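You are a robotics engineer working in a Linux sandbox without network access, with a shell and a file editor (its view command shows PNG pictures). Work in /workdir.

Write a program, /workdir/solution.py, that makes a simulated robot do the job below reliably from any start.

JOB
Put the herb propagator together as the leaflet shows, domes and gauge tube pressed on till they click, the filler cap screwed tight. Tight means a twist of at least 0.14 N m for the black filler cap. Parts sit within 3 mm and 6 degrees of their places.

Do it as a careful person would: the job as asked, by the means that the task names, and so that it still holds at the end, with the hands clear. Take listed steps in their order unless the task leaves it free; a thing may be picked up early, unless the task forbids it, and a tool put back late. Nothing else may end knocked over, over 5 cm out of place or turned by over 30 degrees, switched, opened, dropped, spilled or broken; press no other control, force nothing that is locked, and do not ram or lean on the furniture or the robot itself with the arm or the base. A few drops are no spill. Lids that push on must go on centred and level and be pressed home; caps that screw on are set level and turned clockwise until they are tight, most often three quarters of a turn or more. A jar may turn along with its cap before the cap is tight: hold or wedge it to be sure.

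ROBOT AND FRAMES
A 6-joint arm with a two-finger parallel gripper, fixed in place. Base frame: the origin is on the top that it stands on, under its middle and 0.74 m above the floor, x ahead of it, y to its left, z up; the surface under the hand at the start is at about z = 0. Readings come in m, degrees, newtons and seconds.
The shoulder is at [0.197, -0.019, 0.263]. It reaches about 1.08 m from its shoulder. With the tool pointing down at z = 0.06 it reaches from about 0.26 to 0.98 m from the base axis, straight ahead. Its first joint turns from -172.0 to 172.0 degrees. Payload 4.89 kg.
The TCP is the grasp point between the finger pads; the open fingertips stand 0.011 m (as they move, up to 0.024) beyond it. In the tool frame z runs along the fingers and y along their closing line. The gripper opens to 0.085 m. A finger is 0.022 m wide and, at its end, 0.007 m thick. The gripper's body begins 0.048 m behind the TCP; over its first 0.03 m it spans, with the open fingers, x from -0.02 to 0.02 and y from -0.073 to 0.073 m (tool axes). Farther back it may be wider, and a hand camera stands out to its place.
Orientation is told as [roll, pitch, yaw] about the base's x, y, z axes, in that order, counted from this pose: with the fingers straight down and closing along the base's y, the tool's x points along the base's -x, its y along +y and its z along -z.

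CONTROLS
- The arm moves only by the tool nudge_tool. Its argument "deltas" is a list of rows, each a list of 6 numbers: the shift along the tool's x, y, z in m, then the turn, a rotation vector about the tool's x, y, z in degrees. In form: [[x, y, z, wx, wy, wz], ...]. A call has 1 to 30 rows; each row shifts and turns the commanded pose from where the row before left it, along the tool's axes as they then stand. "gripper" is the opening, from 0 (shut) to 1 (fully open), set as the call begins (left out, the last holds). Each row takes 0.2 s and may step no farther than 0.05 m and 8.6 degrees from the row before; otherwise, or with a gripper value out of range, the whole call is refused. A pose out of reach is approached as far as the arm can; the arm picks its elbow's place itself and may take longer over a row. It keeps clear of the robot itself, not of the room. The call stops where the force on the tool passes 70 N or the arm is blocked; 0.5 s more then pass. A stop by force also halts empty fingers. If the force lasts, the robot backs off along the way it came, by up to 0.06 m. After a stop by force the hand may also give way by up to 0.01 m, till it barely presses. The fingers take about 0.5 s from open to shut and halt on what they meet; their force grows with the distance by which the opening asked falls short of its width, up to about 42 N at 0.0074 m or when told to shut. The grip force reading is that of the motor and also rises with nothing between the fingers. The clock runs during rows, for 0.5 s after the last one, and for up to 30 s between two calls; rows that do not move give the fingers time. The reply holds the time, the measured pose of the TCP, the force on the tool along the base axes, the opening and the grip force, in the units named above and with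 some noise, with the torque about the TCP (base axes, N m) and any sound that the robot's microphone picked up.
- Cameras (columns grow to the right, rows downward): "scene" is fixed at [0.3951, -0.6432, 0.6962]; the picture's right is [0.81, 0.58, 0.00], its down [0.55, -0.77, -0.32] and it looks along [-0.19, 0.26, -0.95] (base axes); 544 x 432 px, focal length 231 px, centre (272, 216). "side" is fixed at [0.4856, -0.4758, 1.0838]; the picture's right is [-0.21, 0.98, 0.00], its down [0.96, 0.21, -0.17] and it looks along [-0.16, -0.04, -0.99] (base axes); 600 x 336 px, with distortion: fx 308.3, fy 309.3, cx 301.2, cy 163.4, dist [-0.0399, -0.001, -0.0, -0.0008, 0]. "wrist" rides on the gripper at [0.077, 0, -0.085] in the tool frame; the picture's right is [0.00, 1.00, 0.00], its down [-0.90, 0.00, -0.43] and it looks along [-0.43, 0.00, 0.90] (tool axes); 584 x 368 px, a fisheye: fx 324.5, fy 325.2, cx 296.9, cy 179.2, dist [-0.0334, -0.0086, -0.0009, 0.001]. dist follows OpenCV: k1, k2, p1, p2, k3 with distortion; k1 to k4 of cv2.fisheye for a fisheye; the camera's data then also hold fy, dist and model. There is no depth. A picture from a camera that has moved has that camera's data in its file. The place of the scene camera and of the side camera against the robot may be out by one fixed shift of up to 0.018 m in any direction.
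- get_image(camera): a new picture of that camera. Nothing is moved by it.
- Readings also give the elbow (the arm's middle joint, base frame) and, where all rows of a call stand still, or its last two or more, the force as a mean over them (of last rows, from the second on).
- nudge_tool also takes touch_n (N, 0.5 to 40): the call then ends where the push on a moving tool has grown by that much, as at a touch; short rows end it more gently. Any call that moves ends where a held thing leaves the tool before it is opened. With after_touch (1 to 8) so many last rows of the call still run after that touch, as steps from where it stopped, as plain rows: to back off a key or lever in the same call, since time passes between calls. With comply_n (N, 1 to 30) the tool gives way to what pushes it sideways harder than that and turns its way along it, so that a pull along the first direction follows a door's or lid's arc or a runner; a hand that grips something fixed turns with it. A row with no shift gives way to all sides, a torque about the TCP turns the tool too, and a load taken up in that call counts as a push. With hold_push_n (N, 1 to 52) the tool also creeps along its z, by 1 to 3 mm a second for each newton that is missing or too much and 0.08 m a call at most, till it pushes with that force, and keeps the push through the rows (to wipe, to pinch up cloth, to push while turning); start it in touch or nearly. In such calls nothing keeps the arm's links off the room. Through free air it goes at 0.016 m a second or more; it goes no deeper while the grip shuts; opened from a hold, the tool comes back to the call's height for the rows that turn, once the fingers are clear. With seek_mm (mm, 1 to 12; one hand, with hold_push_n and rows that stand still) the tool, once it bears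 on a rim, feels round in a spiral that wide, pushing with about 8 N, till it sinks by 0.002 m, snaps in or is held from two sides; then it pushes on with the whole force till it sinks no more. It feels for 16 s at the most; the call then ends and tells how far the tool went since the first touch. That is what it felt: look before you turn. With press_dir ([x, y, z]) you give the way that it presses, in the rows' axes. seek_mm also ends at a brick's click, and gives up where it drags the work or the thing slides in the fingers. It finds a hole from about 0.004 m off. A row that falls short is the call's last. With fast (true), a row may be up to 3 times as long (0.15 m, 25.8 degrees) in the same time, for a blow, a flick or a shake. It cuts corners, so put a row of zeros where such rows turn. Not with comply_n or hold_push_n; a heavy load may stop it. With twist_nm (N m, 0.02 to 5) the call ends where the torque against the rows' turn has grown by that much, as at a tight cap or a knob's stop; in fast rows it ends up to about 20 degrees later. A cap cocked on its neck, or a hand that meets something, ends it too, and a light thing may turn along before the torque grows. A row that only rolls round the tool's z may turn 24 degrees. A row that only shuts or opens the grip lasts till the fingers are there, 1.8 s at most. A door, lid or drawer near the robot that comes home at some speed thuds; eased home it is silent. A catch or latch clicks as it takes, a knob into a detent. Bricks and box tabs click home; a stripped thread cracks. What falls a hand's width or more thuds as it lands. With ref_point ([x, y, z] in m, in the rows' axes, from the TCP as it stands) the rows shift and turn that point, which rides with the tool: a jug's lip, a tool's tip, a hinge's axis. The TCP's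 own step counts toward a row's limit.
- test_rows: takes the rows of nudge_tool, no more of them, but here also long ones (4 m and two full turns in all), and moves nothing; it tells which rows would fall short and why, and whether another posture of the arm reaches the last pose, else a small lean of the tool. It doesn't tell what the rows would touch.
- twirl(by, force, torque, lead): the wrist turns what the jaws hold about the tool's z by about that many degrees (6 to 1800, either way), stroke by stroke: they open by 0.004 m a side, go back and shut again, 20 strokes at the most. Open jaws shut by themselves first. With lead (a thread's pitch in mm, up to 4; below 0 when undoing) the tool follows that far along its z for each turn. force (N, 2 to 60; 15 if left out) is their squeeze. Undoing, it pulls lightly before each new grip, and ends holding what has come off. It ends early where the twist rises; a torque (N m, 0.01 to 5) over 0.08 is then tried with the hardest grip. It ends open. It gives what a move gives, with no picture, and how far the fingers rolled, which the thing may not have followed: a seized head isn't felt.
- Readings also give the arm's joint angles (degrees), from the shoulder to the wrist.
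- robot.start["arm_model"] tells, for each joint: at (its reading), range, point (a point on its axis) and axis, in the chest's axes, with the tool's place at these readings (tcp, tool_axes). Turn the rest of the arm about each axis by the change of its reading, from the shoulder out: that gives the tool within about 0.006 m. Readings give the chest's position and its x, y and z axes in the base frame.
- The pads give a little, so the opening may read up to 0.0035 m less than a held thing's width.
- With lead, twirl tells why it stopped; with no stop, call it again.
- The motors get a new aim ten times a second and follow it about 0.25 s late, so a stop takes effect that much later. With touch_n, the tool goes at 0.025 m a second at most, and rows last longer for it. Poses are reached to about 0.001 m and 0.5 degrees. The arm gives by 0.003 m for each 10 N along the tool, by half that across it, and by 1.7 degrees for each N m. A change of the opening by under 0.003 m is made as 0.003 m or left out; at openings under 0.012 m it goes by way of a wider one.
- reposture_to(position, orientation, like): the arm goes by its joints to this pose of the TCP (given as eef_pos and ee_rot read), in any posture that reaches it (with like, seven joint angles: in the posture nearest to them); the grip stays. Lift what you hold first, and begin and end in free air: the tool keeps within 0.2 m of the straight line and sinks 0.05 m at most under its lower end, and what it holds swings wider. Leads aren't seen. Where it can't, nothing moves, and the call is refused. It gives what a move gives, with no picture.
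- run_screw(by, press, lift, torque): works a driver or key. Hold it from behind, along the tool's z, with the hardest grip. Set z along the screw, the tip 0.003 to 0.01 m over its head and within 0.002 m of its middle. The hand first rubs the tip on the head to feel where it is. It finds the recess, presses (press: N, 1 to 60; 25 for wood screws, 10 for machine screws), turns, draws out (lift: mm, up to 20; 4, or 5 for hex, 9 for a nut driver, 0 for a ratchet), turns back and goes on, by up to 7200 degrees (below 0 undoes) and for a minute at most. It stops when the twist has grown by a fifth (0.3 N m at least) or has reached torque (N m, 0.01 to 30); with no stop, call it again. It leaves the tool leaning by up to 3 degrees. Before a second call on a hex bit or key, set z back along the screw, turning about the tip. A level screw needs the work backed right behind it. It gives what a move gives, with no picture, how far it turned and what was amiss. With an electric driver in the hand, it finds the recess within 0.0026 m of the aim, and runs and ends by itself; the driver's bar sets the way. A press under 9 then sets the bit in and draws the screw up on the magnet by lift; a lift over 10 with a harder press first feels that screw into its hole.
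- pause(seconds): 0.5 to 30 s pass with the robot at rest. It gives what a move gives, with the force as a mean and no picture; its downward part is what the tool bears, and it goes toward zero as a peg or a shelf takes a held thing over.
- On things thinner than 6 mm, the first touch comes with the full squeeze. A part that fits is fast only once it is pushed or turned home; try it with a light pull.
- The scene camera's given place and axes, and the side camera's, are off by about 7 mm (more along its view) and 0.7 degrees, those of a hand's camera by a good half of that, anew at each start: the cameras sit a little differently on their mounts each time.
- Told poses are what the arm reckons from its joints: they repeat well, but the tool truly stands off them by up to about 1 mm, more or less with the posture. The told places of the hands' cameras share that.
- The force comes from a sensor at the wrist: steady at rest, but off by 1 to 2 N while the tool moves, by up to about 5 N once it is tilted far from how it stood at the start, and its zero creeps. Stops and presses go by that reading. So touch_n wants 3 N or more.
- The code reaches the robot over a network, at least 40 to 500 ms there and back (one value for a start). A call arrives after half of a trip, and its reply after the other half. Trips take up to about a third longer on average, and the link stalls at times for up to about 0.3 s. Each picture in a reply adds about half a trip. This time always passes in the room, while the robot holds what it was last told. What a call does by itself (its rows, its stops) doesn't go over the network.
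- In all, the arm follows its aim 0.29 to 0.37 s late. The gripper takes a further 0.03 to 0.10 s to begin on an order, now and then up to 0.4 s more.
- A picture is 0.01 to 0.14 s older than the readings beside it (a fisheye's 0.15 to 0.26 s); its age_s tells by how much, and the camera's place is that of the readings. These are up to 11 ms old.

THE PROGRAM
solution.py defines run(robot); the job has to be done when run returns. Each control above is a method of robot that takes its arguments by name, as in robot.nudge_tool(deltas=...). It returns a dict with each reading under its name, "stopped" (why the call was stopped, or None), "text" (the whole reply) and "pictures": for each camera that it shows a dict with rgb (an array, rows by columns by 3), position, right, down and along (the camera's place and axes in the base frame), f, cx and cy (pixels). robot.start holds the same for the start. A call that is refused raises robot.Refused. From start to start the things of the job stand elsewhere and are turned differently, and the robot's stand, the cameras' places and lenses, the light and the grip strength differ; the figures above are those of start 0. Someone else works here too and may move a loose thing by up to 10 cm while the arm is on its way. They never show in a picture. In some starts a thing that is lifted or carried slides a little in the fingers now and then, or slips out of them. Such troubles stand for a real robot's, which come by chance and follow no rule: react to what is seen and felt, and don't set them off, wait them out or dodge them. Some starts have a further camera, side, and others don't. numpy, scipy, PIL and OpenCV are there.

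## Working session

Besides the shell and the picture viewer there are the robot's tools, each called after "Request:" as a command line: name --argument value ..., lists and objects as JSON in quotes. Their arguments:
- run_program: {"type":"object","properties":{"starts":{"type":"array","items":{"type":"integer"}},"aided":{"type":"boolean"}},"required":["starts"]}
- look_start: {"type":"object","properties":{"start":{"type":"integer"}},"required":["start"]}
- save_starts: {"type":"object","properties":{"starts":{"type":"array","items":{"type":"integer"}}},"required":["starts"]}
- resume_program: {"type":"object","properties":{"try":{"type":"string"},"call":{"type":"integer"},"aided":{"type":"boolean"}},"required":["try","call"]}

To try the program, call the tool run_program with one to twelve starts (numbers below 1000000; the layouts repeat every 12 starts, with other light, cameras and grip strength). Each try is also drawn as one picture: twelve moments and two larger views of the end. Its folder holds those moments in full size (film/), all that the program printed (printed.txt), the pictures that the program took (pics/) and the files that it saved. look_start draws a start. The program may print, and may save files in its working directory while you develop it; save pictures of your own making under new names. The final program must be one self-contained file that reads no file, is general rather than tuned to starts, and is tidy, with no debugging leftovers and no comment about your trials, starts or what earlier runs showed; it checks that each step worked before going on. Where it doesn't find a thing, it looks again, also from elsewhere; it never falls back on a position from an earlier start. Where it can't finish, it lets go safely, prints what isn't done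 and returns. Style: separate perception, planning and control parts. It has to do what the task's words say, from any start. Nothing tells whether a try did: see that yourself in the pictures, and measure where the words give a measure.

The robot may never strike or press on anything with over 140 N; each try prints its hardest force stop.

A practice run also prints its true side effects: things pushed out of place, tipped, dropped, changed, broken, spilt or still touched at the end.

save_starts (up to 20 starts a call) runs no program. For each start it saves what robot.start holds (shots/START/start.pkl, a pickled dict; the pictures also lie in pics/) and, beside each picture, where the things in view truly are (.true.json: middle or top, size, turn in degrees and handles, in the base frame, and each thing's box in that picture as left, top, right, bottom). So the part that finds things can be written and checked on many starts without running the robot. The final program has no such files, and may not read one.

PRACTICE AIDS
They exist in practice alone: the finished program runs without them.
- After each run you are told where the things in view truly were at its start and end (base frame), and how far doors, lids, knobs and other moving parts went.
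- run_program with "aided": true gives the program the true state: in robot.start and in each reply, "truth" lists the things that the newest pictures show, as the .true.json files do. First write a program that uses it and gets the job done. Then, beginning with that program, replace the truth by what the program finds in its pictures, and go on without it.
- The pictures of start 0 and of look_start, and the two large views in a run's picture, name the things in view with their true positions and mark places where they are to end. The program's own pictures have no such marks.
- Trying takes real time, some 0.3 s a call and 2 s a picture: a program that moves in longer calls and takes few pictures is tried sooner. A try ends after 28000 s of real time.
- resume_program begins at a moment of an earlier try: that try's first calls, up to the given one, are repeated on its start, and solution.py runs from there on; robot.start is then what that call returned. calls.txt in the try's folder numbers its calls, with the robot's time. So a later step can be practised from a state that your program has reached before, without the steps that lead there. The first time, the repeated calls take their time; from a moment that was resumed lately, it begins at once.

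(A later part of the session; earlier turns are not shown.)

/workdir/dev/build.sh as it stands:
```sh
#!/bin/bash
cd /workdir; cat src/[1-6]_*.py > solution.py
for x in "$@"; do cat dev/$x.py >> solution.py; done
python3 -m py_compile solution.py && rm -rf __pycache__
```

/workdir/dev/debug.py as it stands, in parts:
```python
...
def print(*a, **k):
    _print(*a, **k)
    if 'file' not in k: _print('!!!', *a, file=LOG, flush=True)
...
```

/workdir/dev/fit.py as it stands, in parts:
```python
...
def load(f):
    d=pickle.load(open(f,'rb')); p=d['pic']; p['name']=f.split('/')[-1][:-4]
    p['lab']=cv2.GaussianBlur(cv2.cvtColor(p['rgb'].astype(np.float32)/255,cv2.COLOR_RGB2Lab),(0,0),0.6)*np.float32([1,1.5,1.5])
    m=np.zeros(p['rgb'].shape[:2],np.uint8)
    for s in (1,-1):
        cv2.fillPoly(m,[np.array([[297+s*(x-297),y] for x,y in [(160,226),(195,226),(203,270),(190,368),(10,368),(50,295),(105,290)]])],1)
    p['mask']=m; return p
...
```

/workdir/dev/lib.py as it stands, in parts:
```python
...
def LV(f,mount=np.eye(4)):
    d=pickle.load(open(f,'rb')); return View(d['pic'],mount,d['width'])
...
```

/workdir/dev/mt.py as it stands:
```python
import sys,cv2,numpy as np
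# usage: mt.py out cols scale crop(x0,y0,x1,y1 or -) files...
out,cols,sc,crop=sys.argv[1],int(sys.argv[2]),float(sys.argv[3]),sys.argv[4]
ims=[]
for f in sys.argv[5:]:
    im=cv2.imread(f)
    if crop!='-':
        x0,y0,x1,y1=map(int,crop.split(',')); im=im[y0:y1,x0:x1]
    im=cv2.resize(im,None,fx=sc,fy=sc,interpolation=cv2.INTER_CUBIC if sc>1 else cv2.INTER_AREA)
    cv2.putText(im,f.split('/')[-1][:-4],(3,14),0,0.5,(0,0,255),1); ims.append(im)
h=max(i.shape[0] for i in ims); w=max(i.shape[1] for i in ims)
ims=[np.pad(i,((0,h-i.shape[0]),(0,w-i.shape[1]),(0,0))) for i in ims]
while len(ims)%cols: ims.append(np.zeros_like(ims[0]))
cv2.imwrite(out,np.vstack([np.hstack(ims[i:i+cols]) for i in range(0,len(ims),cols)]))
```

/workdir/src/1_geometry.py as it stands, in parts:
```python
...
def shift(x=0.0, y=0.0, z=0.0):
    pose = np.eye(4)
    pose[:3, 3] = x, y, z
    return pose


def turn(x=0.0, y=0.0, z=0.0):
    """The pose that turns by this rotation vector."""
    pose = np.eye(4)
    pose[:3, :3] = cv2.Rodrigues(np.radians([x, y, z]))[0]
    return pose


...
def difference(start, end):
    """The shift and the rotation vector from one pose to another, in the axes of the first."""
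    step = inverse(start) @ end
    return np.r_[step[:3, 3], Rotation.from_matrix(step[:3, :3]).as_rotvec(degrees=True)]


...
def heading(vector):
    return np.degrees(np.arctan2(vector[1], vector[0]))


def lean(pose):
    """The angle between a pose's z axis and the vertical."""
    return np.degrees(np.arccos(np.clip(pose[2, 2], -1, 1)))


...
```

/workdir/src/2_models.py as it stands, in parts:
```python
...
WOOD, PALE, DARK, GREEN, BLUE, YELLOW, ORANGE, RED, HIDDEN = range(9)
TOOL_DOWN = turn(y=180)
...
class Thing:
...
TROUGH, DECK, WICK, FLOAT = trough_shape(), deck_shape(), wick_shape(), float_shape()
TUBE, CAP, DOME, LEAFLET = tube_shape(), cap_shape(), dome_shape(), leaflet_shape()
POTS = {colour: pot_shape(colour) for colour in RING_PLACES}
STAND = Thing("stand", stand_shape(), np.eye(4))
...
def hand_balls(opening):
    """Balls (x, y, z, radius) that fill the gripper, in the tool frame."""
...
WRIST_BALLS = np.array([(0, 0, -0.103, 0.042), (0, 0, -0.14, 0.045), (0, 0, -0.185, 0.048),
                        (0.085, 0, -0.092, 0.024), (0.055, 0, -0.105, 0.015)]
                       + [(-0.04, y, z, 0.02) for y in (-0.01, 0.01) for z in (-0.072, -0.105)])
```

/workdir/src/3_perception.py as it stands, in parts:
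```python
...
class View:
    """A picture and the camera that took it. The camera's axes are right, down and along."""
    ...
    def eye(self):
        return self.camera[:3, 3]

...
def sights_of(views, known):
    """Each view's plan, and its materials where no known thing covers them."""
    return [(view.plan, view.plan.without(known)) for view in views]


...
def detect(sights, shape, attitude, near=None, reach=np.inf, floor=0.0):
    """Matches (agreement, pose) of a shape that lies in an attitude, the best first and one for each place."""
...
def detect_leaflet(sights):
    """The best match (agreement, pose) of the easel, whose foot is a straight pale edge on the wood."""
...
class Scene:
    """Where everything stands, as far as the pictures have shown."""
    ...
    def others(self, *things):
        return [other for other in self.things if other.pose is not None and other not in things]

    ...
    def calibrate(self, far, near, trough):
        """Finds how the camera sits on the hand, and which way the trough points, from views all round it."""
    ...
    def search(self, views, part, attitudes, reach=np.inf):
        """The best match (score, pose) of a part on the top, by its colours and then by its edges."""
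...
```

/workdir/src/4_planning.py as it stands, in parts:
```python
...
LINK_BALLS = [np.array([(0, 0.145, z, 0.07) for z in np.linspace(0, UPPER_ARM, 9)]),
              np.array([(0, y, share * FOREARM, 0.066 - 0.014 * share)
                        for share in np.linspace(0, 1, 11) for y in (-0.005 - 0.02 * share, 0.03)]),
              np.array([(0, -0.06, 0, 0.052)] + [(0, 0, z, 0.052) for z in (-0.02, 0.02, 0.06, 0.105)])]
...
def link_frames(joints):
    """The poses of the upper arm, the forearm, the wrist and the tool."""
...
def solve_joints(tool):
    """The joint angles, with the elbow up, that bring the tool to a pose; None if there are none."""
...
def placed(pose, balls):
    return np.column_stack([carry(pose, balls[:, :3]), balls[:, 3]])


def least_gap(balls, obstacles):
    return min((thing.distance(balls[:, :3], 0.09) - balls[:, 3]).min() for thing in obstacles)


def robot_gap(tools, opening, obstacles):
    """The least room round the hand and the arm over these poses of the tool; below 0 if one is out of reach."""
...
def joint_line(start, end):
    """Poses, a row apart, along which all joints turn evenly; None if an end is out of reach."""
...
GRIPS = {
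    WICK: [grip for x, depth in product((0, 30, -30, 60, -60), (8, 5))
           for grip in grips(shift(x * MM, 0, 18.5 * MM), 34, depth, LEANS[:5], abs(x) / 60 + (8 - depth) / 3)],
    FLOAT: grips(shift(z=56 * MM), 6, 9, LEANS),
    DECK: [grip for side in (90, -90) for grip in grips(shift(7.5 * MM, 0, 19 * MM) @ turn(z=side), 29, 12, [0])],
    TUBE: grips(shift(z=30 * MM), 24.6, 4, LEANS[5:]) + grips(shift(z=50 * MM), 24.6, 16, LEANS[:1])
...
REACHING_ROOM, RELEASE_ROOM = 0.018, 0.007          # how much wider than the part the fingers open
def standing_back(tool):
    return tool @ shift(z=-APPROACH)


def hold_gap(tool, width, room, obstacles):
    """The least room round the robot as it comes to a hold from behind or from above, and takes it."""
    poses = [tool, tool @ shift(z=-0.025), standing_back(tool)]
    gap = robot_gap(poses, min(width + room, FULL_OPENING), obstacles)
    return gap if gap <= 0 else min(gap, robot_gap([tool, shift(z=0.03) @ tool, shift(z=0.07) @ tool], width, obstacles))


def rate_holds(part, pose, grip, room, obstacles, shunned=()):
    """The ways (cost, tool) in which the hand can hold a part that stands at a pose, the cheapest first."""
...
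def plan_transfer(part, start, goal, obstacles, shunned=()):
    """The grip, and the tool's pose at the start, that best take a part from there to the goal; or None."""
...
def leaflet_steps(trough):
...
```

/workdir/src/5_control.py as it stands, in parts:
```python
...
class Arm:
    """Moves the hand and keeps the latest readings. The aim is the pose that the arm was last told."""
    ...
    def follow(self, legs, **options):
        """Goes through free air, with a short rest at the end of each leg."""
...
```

```bash
cd /workdir && head -50 runs/013_start7/log.txt
cat >> dev/lib.py <<'E'
SHAPES={'trough':TROUGH,'deck':DECK,'wick':WICK,'float':FLOAT,'tube':TUBE,'cap':CAP,'dome':DOME,'orange':POTS[ORANGE],'yellow':POTS[YELLOW],'blue':POTS[BLUE],'leaflet':LEAFLET,'stand':STAND.shape}
def state(run,n):
    """view, scene, {name:thing}, raw dict of a logged look"""
    d=pickle.load(open(f'/workdir/runs/{run}/v{n:03d}.pkl','rb')); d['pic']['rgb']=cv2.imdecode(d['png'],1)[:,:,::-1].copy()
    sc=Scene(); sc.mount=d['mount']; sc.things=[Thing(n,SHAPES[s],p) for n,s,p,a in d['things']]; sc.assembly=[t for t,x in zip(sc.things,d['things']) if x[3]]
    T={t.name:t for t in sc.things}
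    if d['load']: T[d['load'][0]].pose=d['tool']@d['load'][1]
    return View(d['pic'],d['mount'],d['width']),sc,T,d
def fmt(p): return 'None' if p is None else '(%.1f %.1f %.1f | h%.1f lean%.1f)' % (*(p[:3, 3] * 1000), heading(p[:3, 0]), min(lean(p), 180 - lean(p)))
E
```

```text
  look 1 (256.5 -519.1 369.6 | h-128.1 lean0.1) call 2 t6 real3
  look 2 (256.4 -519.1 369.4 | h141.7 lean0.2) call 4 t12 real5
  look 3 (256.4 -519.1 370.0 | h51.9 lean0.1) call 6 t17 real7
  look 4 (256.3 -519.1 369.6 | h-38.2 lean0.3) call 8 t23 real8
  look 5 (257.3 -524.4 170.0 | h-38.2 lean0.1) call 10 t29 real14
  look 6 (257.4 -524.5 169.7 | h51.4 lean0.2) call 12 t34 real16
  look 7 (257.3 -524.6 169.5 | h141.6 lean0.3) call 14 t40 real17
  look 8 (257.3 -524.7 169.6 | h-128.5 lean0.2) call 16 t45 real19
  calibrate 0.99 [-2.12  0.02  1.69 -0.28 -0.24  0.36] (260.0 -521.3 0.0 | h90.9 lean0.0) err[1.  1.7 0.1] tilt0
    search pot deck 0.64 (141.2 -517.3 0.0 | h89.7 lean0.0) err[ 1.2  2.7 -0.5] tilt0 5.4s
    search wick bar 0.88 (55.1 -841.5 0.0 | h118.2 lean0.0) err[2.1 5.5 0.3] tilt0 2.9s
    search dome of the orange pot 0.94 (438.5 -391.5 0.0 | h-0.0 lean0.0) err[1.5 1.5 0. ] tilt0 0.9s
    search dome of the yellow pot 0.91 (295.0 -244.2 0.0 | h-0.0 lean0.0) err[2.  2.8 0. ] tilt0 0.5s
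    search dome of the blue pot 0.85 (187.9 -166.3 0.0 | h-0.0 lean0.0) err[2.9 4.7 0. ] tilt0 0.4s
    search orange pot 0.83 (368.7 -583.2 0.0 | h-0.0 lean0.0) err[0.7 1.8 0. ] tilt0 0.4s
    search yellow pot 0.80 (167.8 -856.9 0.0 | h0.0 lean0.0) err[-0.2  3.1  0. ] tilt0 0.2s
    search blue pot 0.81 (417.5 -850.0 0.0 | h-0.0 lean0.0) err[-0.5  2.   0. ] tilt0 0.1s
    search float 0.92 (202.1 -292.9 0.0 | h0.0 lean0.0) err[ 2.1  3.1 -0.3] tilt0 0.1s
    search gauge tube 0.84 (515.1 -428.8 12.3 | h61.0 lean90.0) err[ 3.2  1.1 -0.7] tilt90 2.8s
    search filler cap 0.88 (111.5 -303.3 0.0 | h-0.0 lean0.0) err[2.5 2.7 0. ] tilt0 0.2s
== wick bar call 17
  look 9 (54.8 -841.5 138.9 | h149.9 lean0.1) call 18 t65 real39
    search wick bar 0.65 (54.6 -846.1 0.0 | h118.4 lean0.0) err[1.6 0.9 0.3] tilt0 0.3s
    fit yellow pot 1 0.82 [ 1.31 -2.96  0.    0.    0.   -0.  ] err[1.1 0.1 0. ] tilt0
!!! wick bar: it cannot be gripped where it lies
  look 10 (54.2 -845.7 139.2 | h149.9 lean0.1) call 21 t72 real42
    search wick bar 0.61 (54.8 -846.4 0.0 | h118.4 lean0.0) err[1.8 0.6 0.3] tilt0 0.4s
    fit yellow pot 1 0.78 [ 0.2  -0.24  0.    0.    0.   -0.  ] err[ 1.3 -0.1  0. ] tilt0
!!! wick bar: it cannot be gripped where it lies
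  look 11 (54.5 -845.9 139.4 | h149.9 lean0.1) call 24 t78 real45
    search wick bar 0.61 (54.8 -846.3 0.0 | h118.4 lean0.0) err[1.8 0.7 0.3] tilt0 0.4s
    fit yellow pot 1 0.81 [-0.14  0.02  0.    0.    0.   -0.  ] err[ 1.1 -0.1  0. ] tilt0
!!! wick bar: it cannot be gripped where it lies
  look 12 (54.2 -846.2 139.4 | h149.9 lean0.1) call 27 t85 real48
    search wick bar 0.70 (54.8 -846.4 0.0 | h118.3 lean0.0) err[1.8 0.6 0.3] tilt0 0.5s
    fit yellow pot 1 0.80 [ 0.04 -0.01  0.    0.    0.   -0.  ] err[ 1.2 -0.1  0. ] tilt0
!!! wick bar: it cannot be gripped where it lies
  look 13 (54.3 -845.9 139.8 | h149.9 lean0.1) call 30 t91 real52
    search wick bar 0.62 (54.8 -846.4 0.0 | h118.4 lean0.0) err[1.8 0.6 0.3] tilt0 0.4s
    fit yellow pot 1 0.82 [-0.05  0.01  0.    0.    0.   -0.  ] err[ 1.1 -0.1  0. ] tilt0
!!! wick bar: it cannot be gripped where it lies
  look 14 (54.6 -845.7 139.6 | h149.9 lean0.1) call 33 t98 real55
    search wick bar 0.63 (54.8 -846.2 0.0 | h118.4 lean0.0) err[1.8 0.8 0.3] tilt0 0.4s
    fit yellow pot 1 0.83 [ 0.02  0.07  0.    0.    0.   -0.  ] err[ 1.1 -0.   0. ] tilt0
!!! wick bar: it cannot be gripped where it lies
  look 15 (54.4 -846.2 139.1 | h149.9 lean0.1) call 36 t104 real58
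    search wick bar 0.67 (54.7 -846.2 0.0 | h118.2 lean0.0) err[1.7 0.8 0.3] tilt0 0.5s
    fit yellow pot 1 0.80 [-0.15  0.23  0.    0.    0.   -0.  ] err[1.  0.2 0. ] tilt0
!!! wick bar: it cannot be gripped where it lies
  look 16 (54.2 -845.5 138.8 | h149.9 lean0.1) call 39 t111 real62
```

```bash
cd /workdir && cat > dev/mk.py <<'E'
exec(open('dev/lib.py').read())
for s in map(int,sys.argv[1:]):
    vs=[LV(f'runs/012_start{s}/{c}{k}.pkl') for c in 'sc' for k in range(4)]
    sc=Scene(); tr=Thing('trough',TROUGH,detect(sights_of(vs[:4],[STAND]),TROUGH,np.eye(4))[0][1]); sc.things.append(tr)
    sc.calibrate(vs[:4],vs[4:],tr); sc.things.append(Thing('leaflet',LEAFLET,detect_leaflet(sights_of(vs[:4],sc.others()))[1]))
    for p in sorted((st.part for st in leaflet_steps(tr)),key=lambda p:-p.shape.radius):
        p.pose=sc.search(vs[:4],p,[turn(y=90) if p.shape is TUBE else np.eye(4)])[1]; sc.things.append(p)
    pickle.dump({t.name:t.pose for t in sc.things},open(f'dev/lay{s%12}.pkl','wb'))
E
(python3 dev/mk.py 0 1 2 3 4 5 & python3 dev/mk.py 6 19 8 9 10 11; wait)
cat >> dev/lib.py <<'E'
def layout(l):
    P=pickle.load(open(f'/workdir/dev/lay{l}.pkl','rb')); sc=Scene(); tr=Thing('trough',TROUGH,P['trough']); steps=leaflet_steps(tr)
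    sc.things+=[tr,Thing('leaflet',LEAFLET,P['leaflet'])]+[s.part for s in steps]
    for s in steps: s.part.pose=P[s.part.name]
    return sc,steps
E
cat > dev/feas.py <<'E'
exec(open('dev/lib.py').read())
for l in map(int,sys.argv[1:]):
    sc,steps=layout(l); out='%2d'%l; t=time.time()
    for st in steps:
        p=st.part; ob=sc.others(p); tr=plan_transfer(p,p.pose,st.goal,ob)
        if tr is None:
            out+=' | %s NONE(p%d,g%d)'%(p.name[:4],sum(bool(rate_holds(p,p.pose,g,REACHING_ROOM,ob)) for g in GRIPS[p.shape]),sum(bool(rate_holds(p,st.goal,g,RELEASE_ROOM,ob)) for g in GRIPS[p.shape]))
        else:
            g,tool=tr; pl=rate_holds(p,st.goal,g,RELEASE_ROOM,ob)[0][1]
            out+=' | %s#%d %d°%.0f>%d°%.0f'%(p.name[:4],GRIPS[p.shape].index(g),round(lean(tool@TOOL_DOWN)),1000*hold_gap(tool,g.width,REACHING_ROOM,ob),round(lean(pl@TOOL_DOWN)),1000*hold_gap(pl,g.width,RELEASE_ROOM,ob))
        p.pose=st.goal
    print(out,'%.0fs'%(time.time()-t))
E
(python3 dev/feas.py 0 1 2 3 4 5 > /tmp/a.txt & python3 dev/feas.py 6 7 8 9 10 11 > /tmp/b.txt; wait); cat /tmp/a.txt /tmp/b.txt
```

```text
 0 | wick#0 0°10>0°2 | floa#1 10°19>10°15 | pot #1 0°7>0°27 | gaug NONE(p3,g7) | fill#0 0°5>0°4 | oran#1 10°6>10°2 | yell#6 30°28>30°1 | blue#0 0°39>0°2 | dome#0 0°45>0°34 | dome#0 0°45>0°34 | dome#3 20°22>20°34 53s
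 1 | wick#0 0°10>0°2 | floa#3 20°20>20°16 | pot #0 0°7>0°27 | gaug#5 30°4>60°9 | fill#0 0°5>0°4 | oran#0 0°38>0°2 | yell#0 0°42>0°2 | blue#0 0°33>0°2 | dome#0 0°45>0°34 | dome#0 0°27>0°34 | dome#1 10°20>10°31 42s
 2 | wick#0 0°10>0°2 | floa#0 0°27>0°15 | pot #1 0°7>0°27 | gaug NONE(p3,g7) | fill#0 0°5>0°4 | oran#0 0°41>0°2 | yell#1 10°24>10°2 | blue#0 0°42>0°2 | dome#0 0°44>0°34 | dome#0 0°40>0°34 | dome#0 0°21>0°34 42s
 3 | wick#0 0°10>0°2 | floa#0 0°40>0°12 | pot #0 0°5>0°27 | gaug NONE(p3,g7) | fill#0 0°5>0°4 | oran#0 0°32>0°2 | yell#0 0°35>0°2 | blue#0 0°36>0°2 | dome#0 0°45>0°34 | dome#0 0°45>0°30 | dome#1 10°31>10°30 52s
 4 | wick#0 0°10>0°2 | floa#1 10°38>10°15 | pot #0 0°7>0°27 | gaug NONE(p0,g7) | fill#5 30°5>30°4 | oran#0 0°35>0°2 | yell#0 0°32>0°2 | blue#0 0°39>0°2 | dome#0 0°30>0°34 | dome#0 0°37>0°34 | dome#5 30°10>30°31 30s
 5 | wick#0 0°5>0°2 | floa#0 0°40>0°15 | pot #0 0°7>0°27 | gaug#4 30°4>60°9 | fill#0 0°5>0°4 | oran#0 0°29>0°2 | yell#6 30°25>30°1 | blue#0 0°36>0°2 | dome#0 0°46>0°34 | dome#0 0°45>0°31 | dome#0 0°5>0°31 39s
 6 | wick#20 0°10>0°2 | floa#0 0°45>0°12 | pot #0 0°7>0°27 | gaug#3 45°2>45°10 | fill#5 30°5>30°4 | oran#2 10°34>10°2 | yell#0 0°39>0°2 | blue#0 0°39>0°2 | dome#1 10°26>10°32 | dome#0 0°45>0°30 | dome#0 0°5>0°30 46s
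 7 | wick NONE(p0,g30) | floa#0 0°40>0°15 | pot #1 0°7>0°27 | gaug#2 45°2>45°10 | fill#2 10°3>10°4 | oran#0 0°22>0°2 | yell#0 0°25>0°2 | blue#2 10°32>10°2 | dome#0 0°46>0°34 | dome#0 0°45>0°34 | dome#3 20°19>20°34 40s
 8 | wick#0 0°10>0°2 | floa#1 10°39>10°15 | pot #0 0°7>0°27 | gaug NONE(p0,g7) | fill NONE(p0,g11) | oran#0 0°42>0°2 | yell#0 0°42>0°2 | blue#0 0°42>0°2 | dome#0 0°45>0°34 | dome#5 30°17>30°31 | dome NONE(p0,g11) 40s
 9 | wick#20 0°4>0°2 | floa#0 0°23>0°15 | pot #1 0°7>0°27 | gaug#3 45°2>45°10 | fill#0 0°5>0°4 | oran#0 0°41>0°2 | yell#0 0°40>0°2 | blue#0 0°32>0°2 | dome#0 0°38>0°34 | dome#0 0°10>0°34 | dome#0 0°45>0°34 58s
10 | wick#0 0°10>0°2 | floa#0 0°40>0°12 | pot #1 0°7>0°27 | gaug#3 45°2>45°10 | fill#0 0°5>0°4 | oran#0 0°34>0°2 | yell#2 10°29>10°2 | blue#0 0°30>0°2 | dome#0 0°41>0°34 | dome#0 0°45>0°33 | dome#3 20°18>20°34 31s
11 | wick#40 0°10>0°2 | floa#0 0°37>0°15 | pot #1 0°7>0°27 | gaug NONE(p0,g7) | fill#0 0°5>0°4 | oran#0 0°40>0°2 | yell#0 0°29>0°2 | blue#0 0°31>0°2 | dome#0 0°45>0°34 | dome#0 0°40>0°34 | dome#0 0°45>0°34 35s
```

```bash
cd /workdir && cat > dev/why.py <<'E'
exec(open('dev/lib.py').read())
def blame(tool,opening,ob):
    out=[]
    for nm,t in (('at',tool),('-25',tool@shift(z=-.025)),('-80',standing_back(tool)),('up30',shift(z=.03)@tool),('up70',shift(z=.07)@tool)):
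        j=solve_joints(t)
        if j is None: out.append((-1,nm,'ik','')); continue
        u,f,w=(placed(fr,b) for fr,b in zip(link_frames(j),LINK_BALLS)); body=placed(t,WRIST_BALLS)
        out.append(((np.linalg.norm(body[:, None, :3] - u[:, :3], axis=2) - body[:, 3:] - u[:, 3]).min(),nm,'body','upper'))
        for ln,b in (('upper',u[3:]),('fore',f),('wrist',w),('body',body),('hand',placed(t,hand_balls(round(opening,3))))):
            out+=[(least_gap(b,[o]),nm,ln,o.name) for o in ob]+[((b[:,2]-b[:,3]).min(),nm,ln,'table')]
    return sorted(out)
if __name__=='__main__':
  for a in sys.argv[1:]:
    l,name=a.split(':'); sc,steps=layout(int(l))
    for st in steps:
        p=st.part
        if name in p.name: break
        p.pose=st.goal
    ob=sc.others(p); res=[]
    for i,g in enumerate(GRIPS[p.shape]):
        for lk in p.shape.likenesses:
            tool=p.pose@lk@g.pose
            if lean(tool@TOOL_DOWN)>62 or solve_joints(tool) is None: continue
            b=blame(tool,min(.085,g.width+REACHING_ROOM),ob); res.append((b[0][0],i,fmt(tool),[(round(1000*x[0]),*x[1:]) for x in b[:3]]))
    print(a,fmt(p.pose),len(res))
    for r in sorted(res,key=lambda r:-r[0])[:5]: print('   ',*r[1:])
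E
(python3 dev/why.py 7:wick 8:tube 8:cap "8:dome of the blue" > /tmp/a.txt & python3 dev/why.py 11:tube 4:tube 0:tube 2:tube 3:tube > /tmp/b.txt; wait); cat /tmp/a.txt /tmp/b.txt
```

```text
7:wick (53.3 -844.4 0.0 | h118.2 lean0.0) 84
    6 (54.8 -847.2 36.6 | h118.2 lean10.0) [(-9, 'at', 'fore', 'leaflet'), (12, '-25', 'fore', 'leaflet'), (14, 'at', 'hand', 'table')]
    7 (54.8 -847.2 36.6 | h-61.8 lean10.0) [(-9, 'at', 'fore', 'leaflet'), (12, '-25', 'fore', 'leaflet'), (14, 'at', 'hand', 'table')]
    35 (81.7 -897.3 36.9 | h118.2 lean0.0) [(-11, 'at', 'fore', 'leaflet'), (6, '-25', 'fore', 'leaflet'), (10, 'up30', 'fore', 'leaflet')]
    45 (81.7 -897.3 36.9 | h-61.8 lean0.0) [(-11, 'at', 'fore', 'leaflet'), (6, '-25', 'fore', 'leaflet'), (10, 'up30', 'fore', 'leaflet')]
    39 (28.0 -797.0 35.8 | h-61.8 lean20.0) [(-11, 'at', 'fore', 'leaflet'), (11, '-25', 'fore', 'leaflet'), (13, 'up30', 'fore', 'leaflet')]
8:tube (-52.1 -485.2 12.3 | h90.6 lean90.0) 52
    9 (-39.5 -461.0 25.1 | h-179.4 lean45.0) [(-11, '-25', 'body', 'trough'), (-6, 'at', 'body', 'trough'), (-3, '-25', 'body', 'pot deck')]
    6 (-38.2 -455.0 26.5 | h90.6 lean45.0) [(-12, '-25', 'hand', 'trough'), (-11, 'at', 'hand', 'trough'), (-10, 'at', 'hand', 'table')]
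    9 (-43.3 -461.1 28.0 | h-179.4 lean30.0) [(-14, 'up70', 'fore', 'stand'), (-13, 'up30', 'fore', 'stand'), (-6, '-25', 'fore', 'stand')]
    6 (-42.4 -455.0 29.7 | h90.6 lean30.0) [(-15, 'up70', 'fore', 'stand'), (-13, 'up30', 'fore', 'stand'), (-6, '-25', 'fore', 'stand')]
    7 (-42.4 -455.0 29.7 | h-89.4 lean30.0) [(-15, 'up70', 'fore', 'stand'), (-13, 'up30', 'fore', 'stand'), (-6, '-25', 'fore', 'stand')]
8:cap (-45.6 -316.0 0.0 | h-0.0 lean0.0) 188
    8 (-29.9 -316.0 26.7 | h-0.0 lean45.0) [(0, '-25', 'hand', 'dome of the yellow pot'), (0, 'at', 'fore', 'stand'), (1, 'up30', 'fore', 'stand')]
    8 (-30.4 -320.0 26.7 | h-15.0 lean45.0) [(-4, 'at', 'body', 'dome of the yellow pot'), (3, 'up70', 'fore', 'stand'), (4, 'at', 'hand', 'dome of the yellow pot')]
    7 (-30.4 -311.9 26.7 | h-165.0 lean45.0) [(-11, 'at', 'fore', 'stand'), (-10, 'up30', 'fore', 'stand'), (-9, 'up70', 'fore', 'stand')]
    8 (-30.4 -311.9 26.7 | h15.0 lean45.0) [(-11, 'at', 'fore', 'stand'), (-10, 'up30', 'fore', 'stand'), (-9, 'up70', 'fore', 'stand')]
    8 (-32.0 -323.8 26.7 | h-30.0 lean45.0) [(-11, '-25', 'body', 'trough'), (-7, '-80', 'body', 'gauge tube'), (-3, 'at', 'body', 'dome of the yellow pot')]
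8:dome of the blue (-141.1 -272.5 0.0 | h0.0 lean0.0) 173
    5 (-152.4 -272.5 77.5 | h0.0 lean30.0) [(-23, 'at', 'fore', 'stand'), (-23, 'up30', 'fore', 'stand'), (-22, 'up70', 'fore', 'stand')]
    6 (-152.4 -272.5 77.5 | h-180.0 lean30.0) [(-23, 'at', 'fore', 'stand'), (-23, 'up30', 'fore', 'stand'), (-22, 'up70', 'fore', 'stand')]
    4 (-148.8 -272.5 79.1 | h-180.0 lean20.0) [(-29, 'at', 'fore', 'stand'), (-29, 'up30', 'fore', 'stand'), (-26, '-25', 'fore', 'stand')]
    3 (-148.8 -272.5 79.1 | h0.0 lean20.0) [(-29, 'at', 'fore', 'stand'), (-29, 'up30', 'fore', 'stand'), (-26, '-25', 'fore', 'stand')]
    4 (-148.6 -270.5 79.1 | h165.0 lean20.0) [(-37, 'up30', 'wrist', 'stand'), (-37, 'at', 'wrist', 'stand'), (-37, 'up70', 'wrist', 'stand')]
11:tube (201.0 -144.3 12.3 | h-146.4 lean90.0) 27
    6 (181.6 -169.3 29.7 | h-146.4 lean30.0) [(-4, 'at', 'hand', 'table'), (0, 'up70', 'hand', 'stand'), (0, 'at', 'hand', 'stand')]
    7 (181.6 -169.3 29.7 | h33.6 lean30.0) [(-10, 'at', 'body', 'stand'), (-4, 'at', 'hand', 'table'), (0, 'up70', 'hand', 'stand')]
    6 (183.9 -172.8 26.5 | h-146.4 lean45.0) [(-10, 'at', 'hand', 'table'), (0, '-25', 'hand', 'dome of the yellow pot'), (2, 'up70', 'hand', 'stand')]
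    7 (183.9 -172.8 26.5 | h33.6 lean45.0) [(-10, 'at', 'hand', 'table'), (0, '-25', 'hand', 'dome of the yellow pot'), (2, 'up70', 'hand', 'stand')]
    5 (174.4 -176.7 24.6 | h11.4 lean52.2) [(-17, 'at', 'hand', 'stand'), (-16, '-25', 'hand', 'stand'), (-13, 'at', 'hand', 'table')]
4:tube (163.6 -118.5 12.3 | h-97.1 lean90.0) 39
    9 (173.4 -144.0 25.1 | h-7.1 lean45.0) [(-4, 'up70', 'hand', 'stand'), (6, 'at', 'hand', 'table'), (6, 'at', 'body', 'table')]
    6 (174.0 -150.1 26.5 | h-97.1 lean45.0) [(-10, 'at', 'hand', 'table'), (-9, 'up30', 'hand', 'stand'), (-6, 'up70', 'hand', 'stand')]
    7 (174.0 -150.1 26.5 | h82.9 lean45.0) [(-10, 'at', 'hand', 'table'), (-9, 'up30', 'hand', 'stand'), (-6, 'up70', 'hand', 'stand')]
    4 (170.9 -159.8 24.6 | h-119.3 lean52.2) [(-13, 'at', 'hand', 'table'), (-11, 'at', 'hand', 'stand'), (-10, 'up30', 'hand', 'stand')]
    5 (170.9 -159.8 24.6 | h60.7 lean52.2) [(-13, 'at', 'hand', 'table'), (-11, 'at', 'hand', 'stand'), (-10, 'up30', 'hand', 'stand')]
0:tube (138.9 -303.6 12.3 | h-45.4 lean90.0) 57
    9 (155.8 -320.7 30.5 | h44.6 lean0.0) [(10, '-25', 'fore', 'stand'), (10, 'up30', 'fore', 'stand'), (10, 'up70', 'fore', 'stand')]
    7 (160.0 -324.9 32.4 | h134.6 lean0.0) [(10, 'at', 'hand', 'table'), (14, '-25', 'fore', 'stand'), (14, 'at', 'fore', 'stand')]
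    6 (160.0 -324.9 32.4 | h-45.4 lean0.0) [(10, 'at', 'hand', 'table'), (14, '-25', 'fore', 'stand'), (14, 'at', 'fore', 'stand')]
    7 (163.7 -321.3 31.7 | h134.6 lean15.0) [(3, 'at', 'hand', 'table'), (8, 'at', 'body', 'stand'), (24, '-25', 'body', 'stand')]
    6 (163.7 -321.3 31.7 | h-45.4 lean15.0) [(3, 'at', 'hand', 'table'), (27, '-25', 'hand', 'table'), (32, 'at', 'hand', 'dome of the orange pot')]
2:tube (116.3 930.5 12.3 | h140.9 lean90.0) 12
    9 (94.7 942.0 29.8 | h-129.1 lean15.0) [(11, 'at', 'hand', 'table'), (20, 'at', 'upper', 'leaflet'), (31, '-25', 'fore', 'stand')]
    9 (91.9 938.6 28.0 | h-129.1 lean30.0) [(4, 'at', 'body', 'dome of the yellow pot'), (8, 'at', 'hand', 'table'), (11, '-25', 'body', 'dome of the yellow pot')]
    7 (89.7 945.4 31.7 | h-39.1 lean15.0) [(3, 'at', 'hand', 'table'), (27, '-25', 'hand', 'table'), (28, 'up30', 'upper', 'leaflet')]
    6 (89.7 945.4 31.7 | h140.9 lean15.0) [(3, 'at', 'hand', 'table'), (27, '-25', 'hand', 'table'), (28, 'up30', 'upper', 'leaflet')]
    6 (86.6 941.6 29.7 | h140.9 lean30.0) [(-4, 'at', 'hand', 'table'), (18, '-25', 'hand', 'table'), (26, 'up30', 'hand', 'table')]
3:tube (287.3 -206.4 12.3 | h103.3 lean90.0) 23
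    9 (281.8 -183.0 30.5 | h-166.7 lean0.0) [(13, 'at', 'hand', 'table'), (26, 'at', 'body', 'stand'), (27, 'up30', 'fore', 'stand')]
    9 (286.4 -181.9 29.8 | h-166.7 lean15.0) [(11, 'at', 'hand', 'table'), (24, 'at', 'hand', 'dome of the blue pot'), (35, '-25', 'hand', 'table')]
    9 (290.6 -180.9 28.0 | h-166.7 lean30.0) [(8, 'at', 'hand', 'table'), (17, 'at', 'hand', 'dome of the blue pot'), (30, '-25', 'hand', 'table')]
    9 (294.3 -180.1 25.1 | h-166.7 lean45.0) [(6, 'at', 'hand', 'table'), (13, 'at', 'hand', 'dome of the blue pot'), (23, '-25', 'hand', 'dome of the blue pot')]
    6 (285.5 -176.0 31.7 | h103.3 lean15.0) [(3, 'at', 'hand', 'table'), (27, '-25', 'hand', 'table'), (33, 'up30', 'hand', 'table')]
```

```bash
cd /workdir && ls shots/8/pics shots/20/pics; python3 dev/mt.py dev/a.png 3 1.0 - shots/8/pics/*scene.png shots/8/pics/*side.png shots/20/pics/*scene.png shots/20/pics/*side.png shots/32/pics/*scene.png shots/32/pics/*side.png
```

```text
shots/20/pics:
000_scene.json
000_scene.png
000_scene.true.json
000_side.json
000_side.png
000_side.true.json
000_wrist.json
000_wrist.png
000_wrist.true.json

shots/8/pics:
000_scene.json
000_scene.png
000_scene.true.json
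000_side.json
000_side.png
000_side.true.json
000_wrist.json
000_wrist.png
000_wrist.true.json
```

View /workdir/dev/a.png

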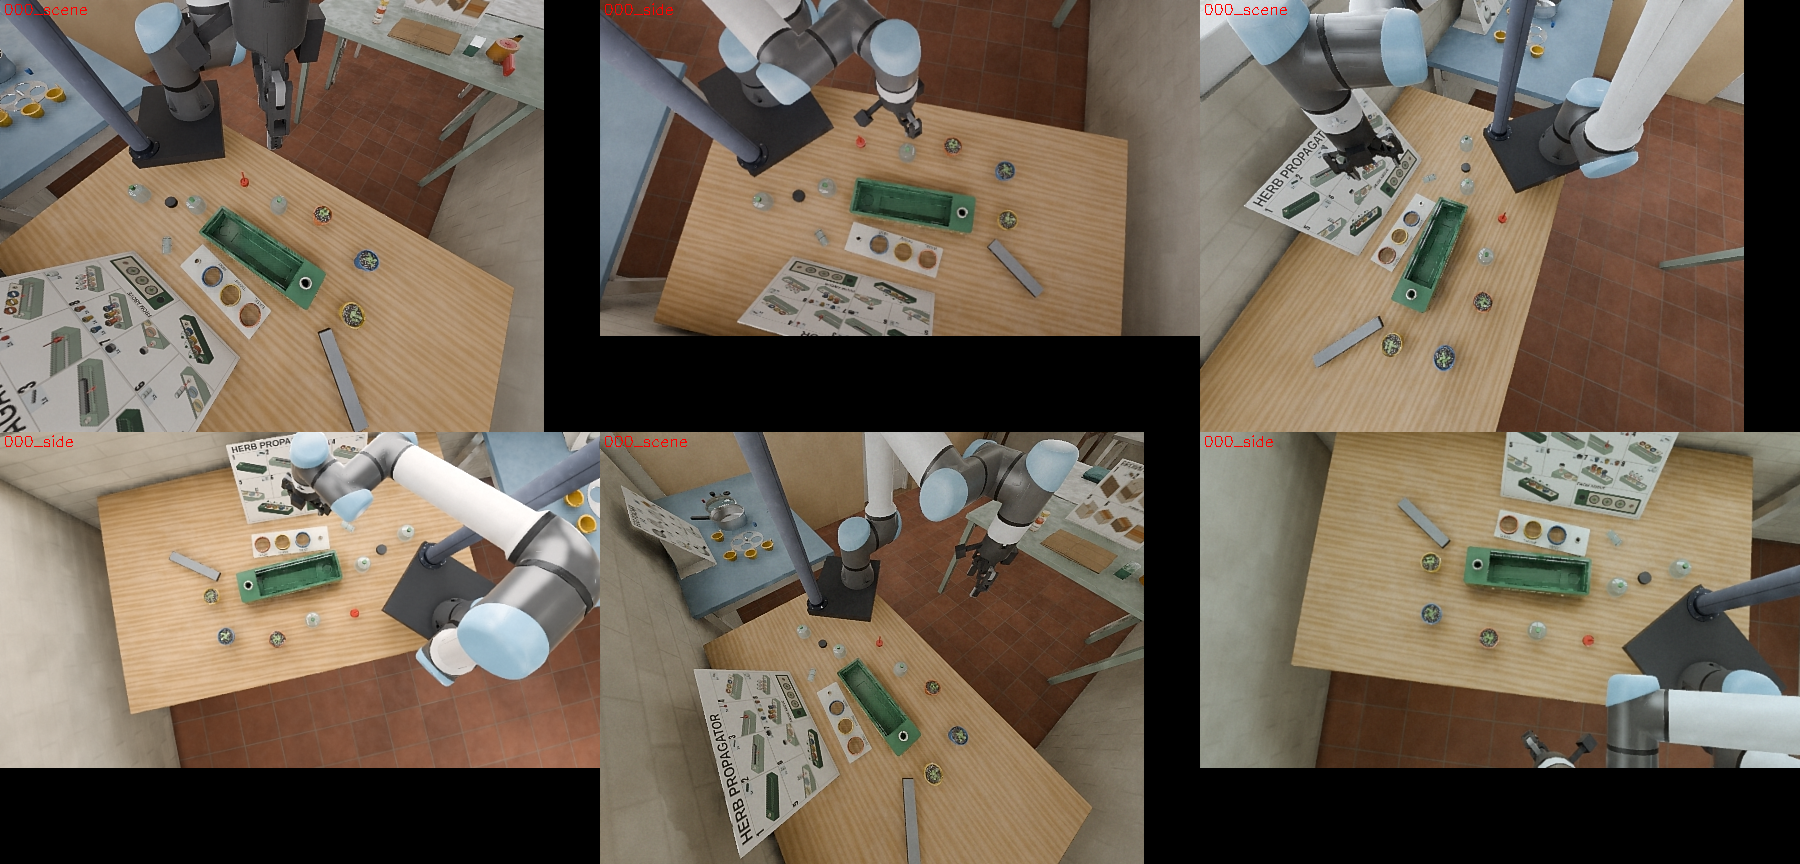

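```bash
cd /workdir && cat > dev/pole.py <<'E'
def run(robot):
    arm = Arm(robot)
    def test(poses):
        rows = [difference(a, b).tolist() for a, b in zip([arm.aim] + poses, poses)]
        r = robot.test_rows(deltas=rows); return r['text'][:600]
    j = solve_joints(shift(.06, -.45, .3) @ turn(z=-100) @ TOOL_DOWN); print(j)
    def at(b): return link_frames(np.r_[b, j[1:]])[-1]
    arm.follow([joint_line(arm.aim, at(-100))])
    for b in (-110, -115, -120, -130, -140, -160):
        print(b, round(1000 * robot_gap([at(b)], .085, [STAND])), test([at(x) for x in np.arange(-105, b - 1, -5)]))
    for name, p in (('dome', shift(-.142, -.274, .077)), ('cap', shift(-.047, -.316, .028)), ('tube', shift(-.053, -.461, .03))):
        p = p @ turn(z=-130) @ TOOL_DOWN
        print(name, solve_joints(p), test([shift(z=.2) @ p, p]))
    print(robot.start['arm_model'])
E
dev/build.sh pole
```

```text
(no output)
```

Request:
run_program --starts '[8]' --aided true

```text
start 8: the program ran to its end; ended at 4 s after 10 calls; force stops 0; side effects: none; picture: runs/014_start8/film.png
truly, at the start (base frame, m): green herb trough middle [0.215, -0.536, 0.035], turned 136.0 degrees; felt wick bar middle [0.36, -0.844, 0.009], turned 98.0 degrees; red float middle [0.198, -0.279, 0.034], turned 39.0 degrees; cream pot deck middle [0.102, -0.605, 0.01], turned 129.0 degrees; orange basil pot middle [0.415, -0.456, 0.033], turned -106.0 degrees; yellow thyme pot middle [0.415, -0.723, 0.033], turned -28.0 degrees; blue mint pot middle [0.499, -0.606, 0.033], turned 159.0 degrees; clear dome middle [-0.142, -0.274, 0.031], turned -43.0 degrees; clear dome middle [0.038, -0.346, 0.031], turned -152.0 degrees; clear dome middle [0.296, -0.39, 0.031],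 turned -135.0 degrees; clear gauge tube middle [-0.053, -0.461, 0.013], turned -92.0 degrees; black filler cap middle [-0.047, -0.316, 0.008], turned 166.0 degrees
truly, at the end (base frame, m): green herb trough middle [0.215, -0.536, 0.035], turned 136.0 degrees; felt wick bar middle [0.36, -0.844, 0.009], turned 98.0 degrees; red float middle [0.198, -0.279, 0.034], turned 39.0 degrees; cream pot deck middle [0.102, -0.605, 0.01], turned 129.0 degrees; orange basil pot middle [0.415, -0.456, 0.033], turned -106.0 degrees; yellow thyme pot middle [0.415, -0.723, 0.033], turned -28.0 degrees; blue mint pot middle [0.499, -0.606, 0.033], turned 159.0 degrees; clear dome middle [-0.142, -0.274, 0.031], turned -43.0 degrees; clear dome middle [0.038, -0.346, 0.031], turned -152.0 degrees; clear dome middle [0.296, -0.39, 0.031], turned -135.0 degrees; clear gauge tube middle [-0.053, -0.461, 0.013], turned -92.0 degrees; black filler cap middle [-0.047, -0.316, 0.008], turned 166.0 degrees; herb propagator leaflet middle [-0.082, -0.678, 0.133], turned 132.0 degrees
 [5.0, 14.0, 0.0] degrees about the base axes)
-120 -71 would fall short: row 3, 4 (row 3: the arm would meet the robot's body; short by 0.025 m and 3.0 degrees; no clear posture reaches the last pose from here; it does with the tool turned by [6.0, 14.0, 0.0] degrees about the base axes)
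-130 -72 would fall short: row 3, 4, 5, 6 (row 3: the arm would meet the robot's body; short by 0.025 m and 3.0 degrees; no clear posture reaches the last pose from here; it does with the tool turned by [16.0, 25.0, 0.0] degrees about the base axes)
-140 -79 would fall short: row 3, 4, 5, 6, 7, 8 (row 3: the arm would meet the robot's body; short by 0.025 m and 3.0 degrees; no clear posture reaches the last pose from here; it does with the tool turned by [-20.0, -22.0, 0.0] degrees about the base axes)
-160 -15 would fall short: row 3, 4, 5, 6, 7, 8, 9, 10, 11, 12 (row 3: the arm would meet the robot's body; short by 0.025 m and 3.0 degrees; another posture of the arm reaches the last pose)
dome [-149.57987169    9.03629715  149.06900571  158.10530287   90.
  -19.57987169] would fall short: row 1, 2 (row 1: the arm would meet the robot's body; short by 0.257 m and 31.0 degrees; no clear posture reaches the last pose from here)
cap [-132.38784138   21.38882994  151.20419479  172.59302473   90.
   -2.38784138] would fall short: row 1, 2 (row 1: the arm would meet the robot's body; short by 0.164 m and 27.0 degrees; no clear posture reaches the last pose from here)
tube [-120.17116462   29.04094516  128.61434837  157.65529353   90.
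    9.82883538] would fall short: row 1, 2 (row 1: the arm would meet the robot's body; short by 0.054 m and 10.0 degrees; no clear posture reaches the last pose from here; it does with the tool turned by [19.0, 23.0, 0.0] degrees about the base axes)
{'at': [-79.59, -7.81, 0.0, 113.43, 105.67, 90.05, -79.59], 'range': [[-170.0, 170.0], [-95.0, 112.0], [0.0, 0.0], [2.0, 164.0], [-66.0, 273.0], [-170.0, 170.0], [-175.0, 175.0]], 'point': [[0.06, 0.0, 0.0], [0.1957, 0.0249, 0.0], [0.1957, 0.0249, 0.0], [0.0565, 0.0581, 0.4211], [0.1247, -0.3132, 0.3155], [0.2496, -0.2903, 0.3155], [0.2675, -0.3887, 0.2156]], 'axis': [[0.0, 0.0, 1.0], [0.9835, 0.1807, 0.0], [0.0, 0.0, 0.0], [0.9835, 0.1807, 0.0], [-0.9835, -0.1807, 0.0], [-0.1807, 0.9835, -0.0007], [-0.0008, -0.0009, -1.0]], 'slides': [False, False, False, False, False, False, False], 'tcp': [0.2674, -0.3889, 0.0735], 'tool_axes': [[-1.0, 0.0, 0.0008], [0.0, 1.0, -0.0009], [-0.0008, -0.0009, -1.0]]}
```

```bash
cd /workdir && head -3 runs/014_start8/printed.txt | cut -c1-300; cat > dev/pole.py <<'E'
import re, time, pickle
def run(robot):
    arm = Arm(robot); out = []
    def test(poses):
        rows = [difference(a, b).tolist() for a, b in zip([arm.aim] + poses, poses)]
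        return robot.test_rows(deltas=rows)['text']
    t0 = time.time()
    for sh, el in [(-25, 120), (-15, 120), (-5, 120), (5, 120), (12, 120), (18, 115), (24, 110), (30, 100), (36, 90), (42, 90), (48, 80), (10, 140), (20, 135), (0, 90)]:
        def at(b): return link_frames([b, sh, el, sh + el, 90, 0])[-1]
        arm.follow([joint_line(arm.aim, at(-95))])
        lim = None
        for b0 in (-100, -128):
            bs = np.arange(b0, b0 - 29, -1.0)
            r = test([at(b) for b in bs]); m = re.search(r'row (\d+)', r)
            if m: lim = bs[int(m.group(1)) - 1]; break
        print(sh, el, at(0)[:3, 3].round(2), lim, lim and round(1000 * robot_gap([at(lim + .5)], .085, [STAND])), re.sub(r'row \d+(, \d+)+', '', r)[:110], round(time.time() - t0))
E
dev/build.sh pole
```

```text
[-107.32418009   -4.69401745  116.33642081  111.64240337   90.
   -7.32418009]
-110 -37 every row is in reach
```

Request:
run_program --starts '[1]' --aided true

```text
start 1: the program crashed; ended at 16 s after 17 calls; force stops 1, the hardest at 70 N; side effects: none; picture: runs/015_start1/film.png
truly, at the start (base frame, m): green herb trough middle [0.569, -0.219, 0.035], turned 179.0 degrees; felt wick bar middle [0.874, -0.411, 0.009], turned -84.0 degrees; red float middle [0.247, -0.036, 0.034], turned 143.0 degrees; cream pot deck middle [0.594, -0.361, 0.01], turned -9.0 degrees; orange basil pot middle [0.736, 0.019, 0.033], turned 166.0 degrees; yellow thyme pot middle [0.583, -0.036, 0.033], turned 55.0 degrees; blue mint pot middle [0.808, -0.243, 0.033], turned -23.0 degrees; clear dome middle [0.303, -0.215, 0.031], turned 91.0 degrees; clear dome middle [0.204, -0.202, 0.031], turned -34.0 degrees; clear dome middle [0.176, -0.371, 0.031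], turned 80.0 degrees; clear gauge tube middle [0.342, -0.333, 0.013], turned -75.0 degrees; black filler cap middle [0.328, -0.137, 0.008], turned -74.0 degrees
truly, at the end (base frame, m): green herb trough middle [0.569, -0.219, 0.035], turned 179.0 degrees; felt wick bar middle [0.874, -0.411, 0.009], turned -84.0 degrees; red float middle [0.247, -0.036, 0.034], turned 143.0 degrees; cream pot deck middle [0.594, -0.361, 0.01], turned -9.0 degrees; orange basil pot middle [0.736, 0.019, 0.033], turned 166.0 degrees; yellow thyme pot middle [0.583, -0.036, 0.033], turned 55.0 degrees; blue mint pot middle [0.808, -0.243, 0.033], turned -23.0 degrees; clear dome middle [0.303, -0.215, 0.031], turned 91.0 degrees; clear dome middle [0.204, -0.202, 0.031], turned -34.0 degrees; clear dome middle [0.176, -0.371, 0.031], turned 80.0 degrees; clear gauge tube middle [0.342, -0.333, 0.013], turned -75.0 degrees; black filler cap middle [0.328, -0.137, 0.008], turned -74.0 degrees; herb propagator leaflet middle [0.52, -0.563, 0.133], turned -180.0 degrees
-25 120 [0.37 0.13 0.37] -110.0 -34 would fall short:  (row 11: the arm would meet the robot's body; short by 0.006 m and 1.0 degrees; no clear po 1
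-15 120 [0.43 0.13 0.33] -107.0 -23 would fall short:  (row 8: the arm would meet the robot's body; short by 0.007 m and 1.0 degrees; no clear pos 3
-5 120 [0.48 0.13 0.28] -111.0 -36 would fall short:  (row 12: the arm would meet the robot's body; short by 0.005 m and 1.0 degrees; no clear po 3
5 120 [0.52 0.13 0.22] -116.0 -55 would fall short:  (row 17: the arm would meet the robot's body; short by 0.008 m and 1.0 degrees; no clear po 4
12 120 [0.54 0.13 0.17] -115.0 -49 would fall short:  (row 16: the arm would meet the robot's body; short by 0.004 m and 1.0 degrees; no clear po 4
18 115 [0.58 0.13 0.16] -110.0 -32 would fall short:  (row 11: the arm would meet the robot's body; short by 0.004 m and 0.0 degrees; no clear po 5
24 110 [0.61 0.13 0.14] -110.0 -32 would fall short:  (row 11: the arm would meet the robot's body; short by 0.01 m and 1.0 degrees; no clear pos 6
30 100 [0.67 0.13 0.14] -112.0 -37 would fall short:  (row 13: the arm would meet the robot's body; short by 0.007 m and 1.0 degrees; no clear po 6
Traceback (most recent call last):
  File "solution.py", line 1545, in run
    arm.follow([joint_line(arm.aim, at(-95))])
    ~~~~~~~~~~^^^^^^^^^^^^^^^^^^^^^^^^^^^^^^^^
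  File "solution.py", line 1159, in follow
    raise Trouble(f"the arm stopped on its way ({failure})")
<run_path>.Trouble: the arm stopped on its way (stopped in row 3: the force on the tool passed its limit at 70 N (the readings are from after the stop); the commanded pose is now the measured one)
```

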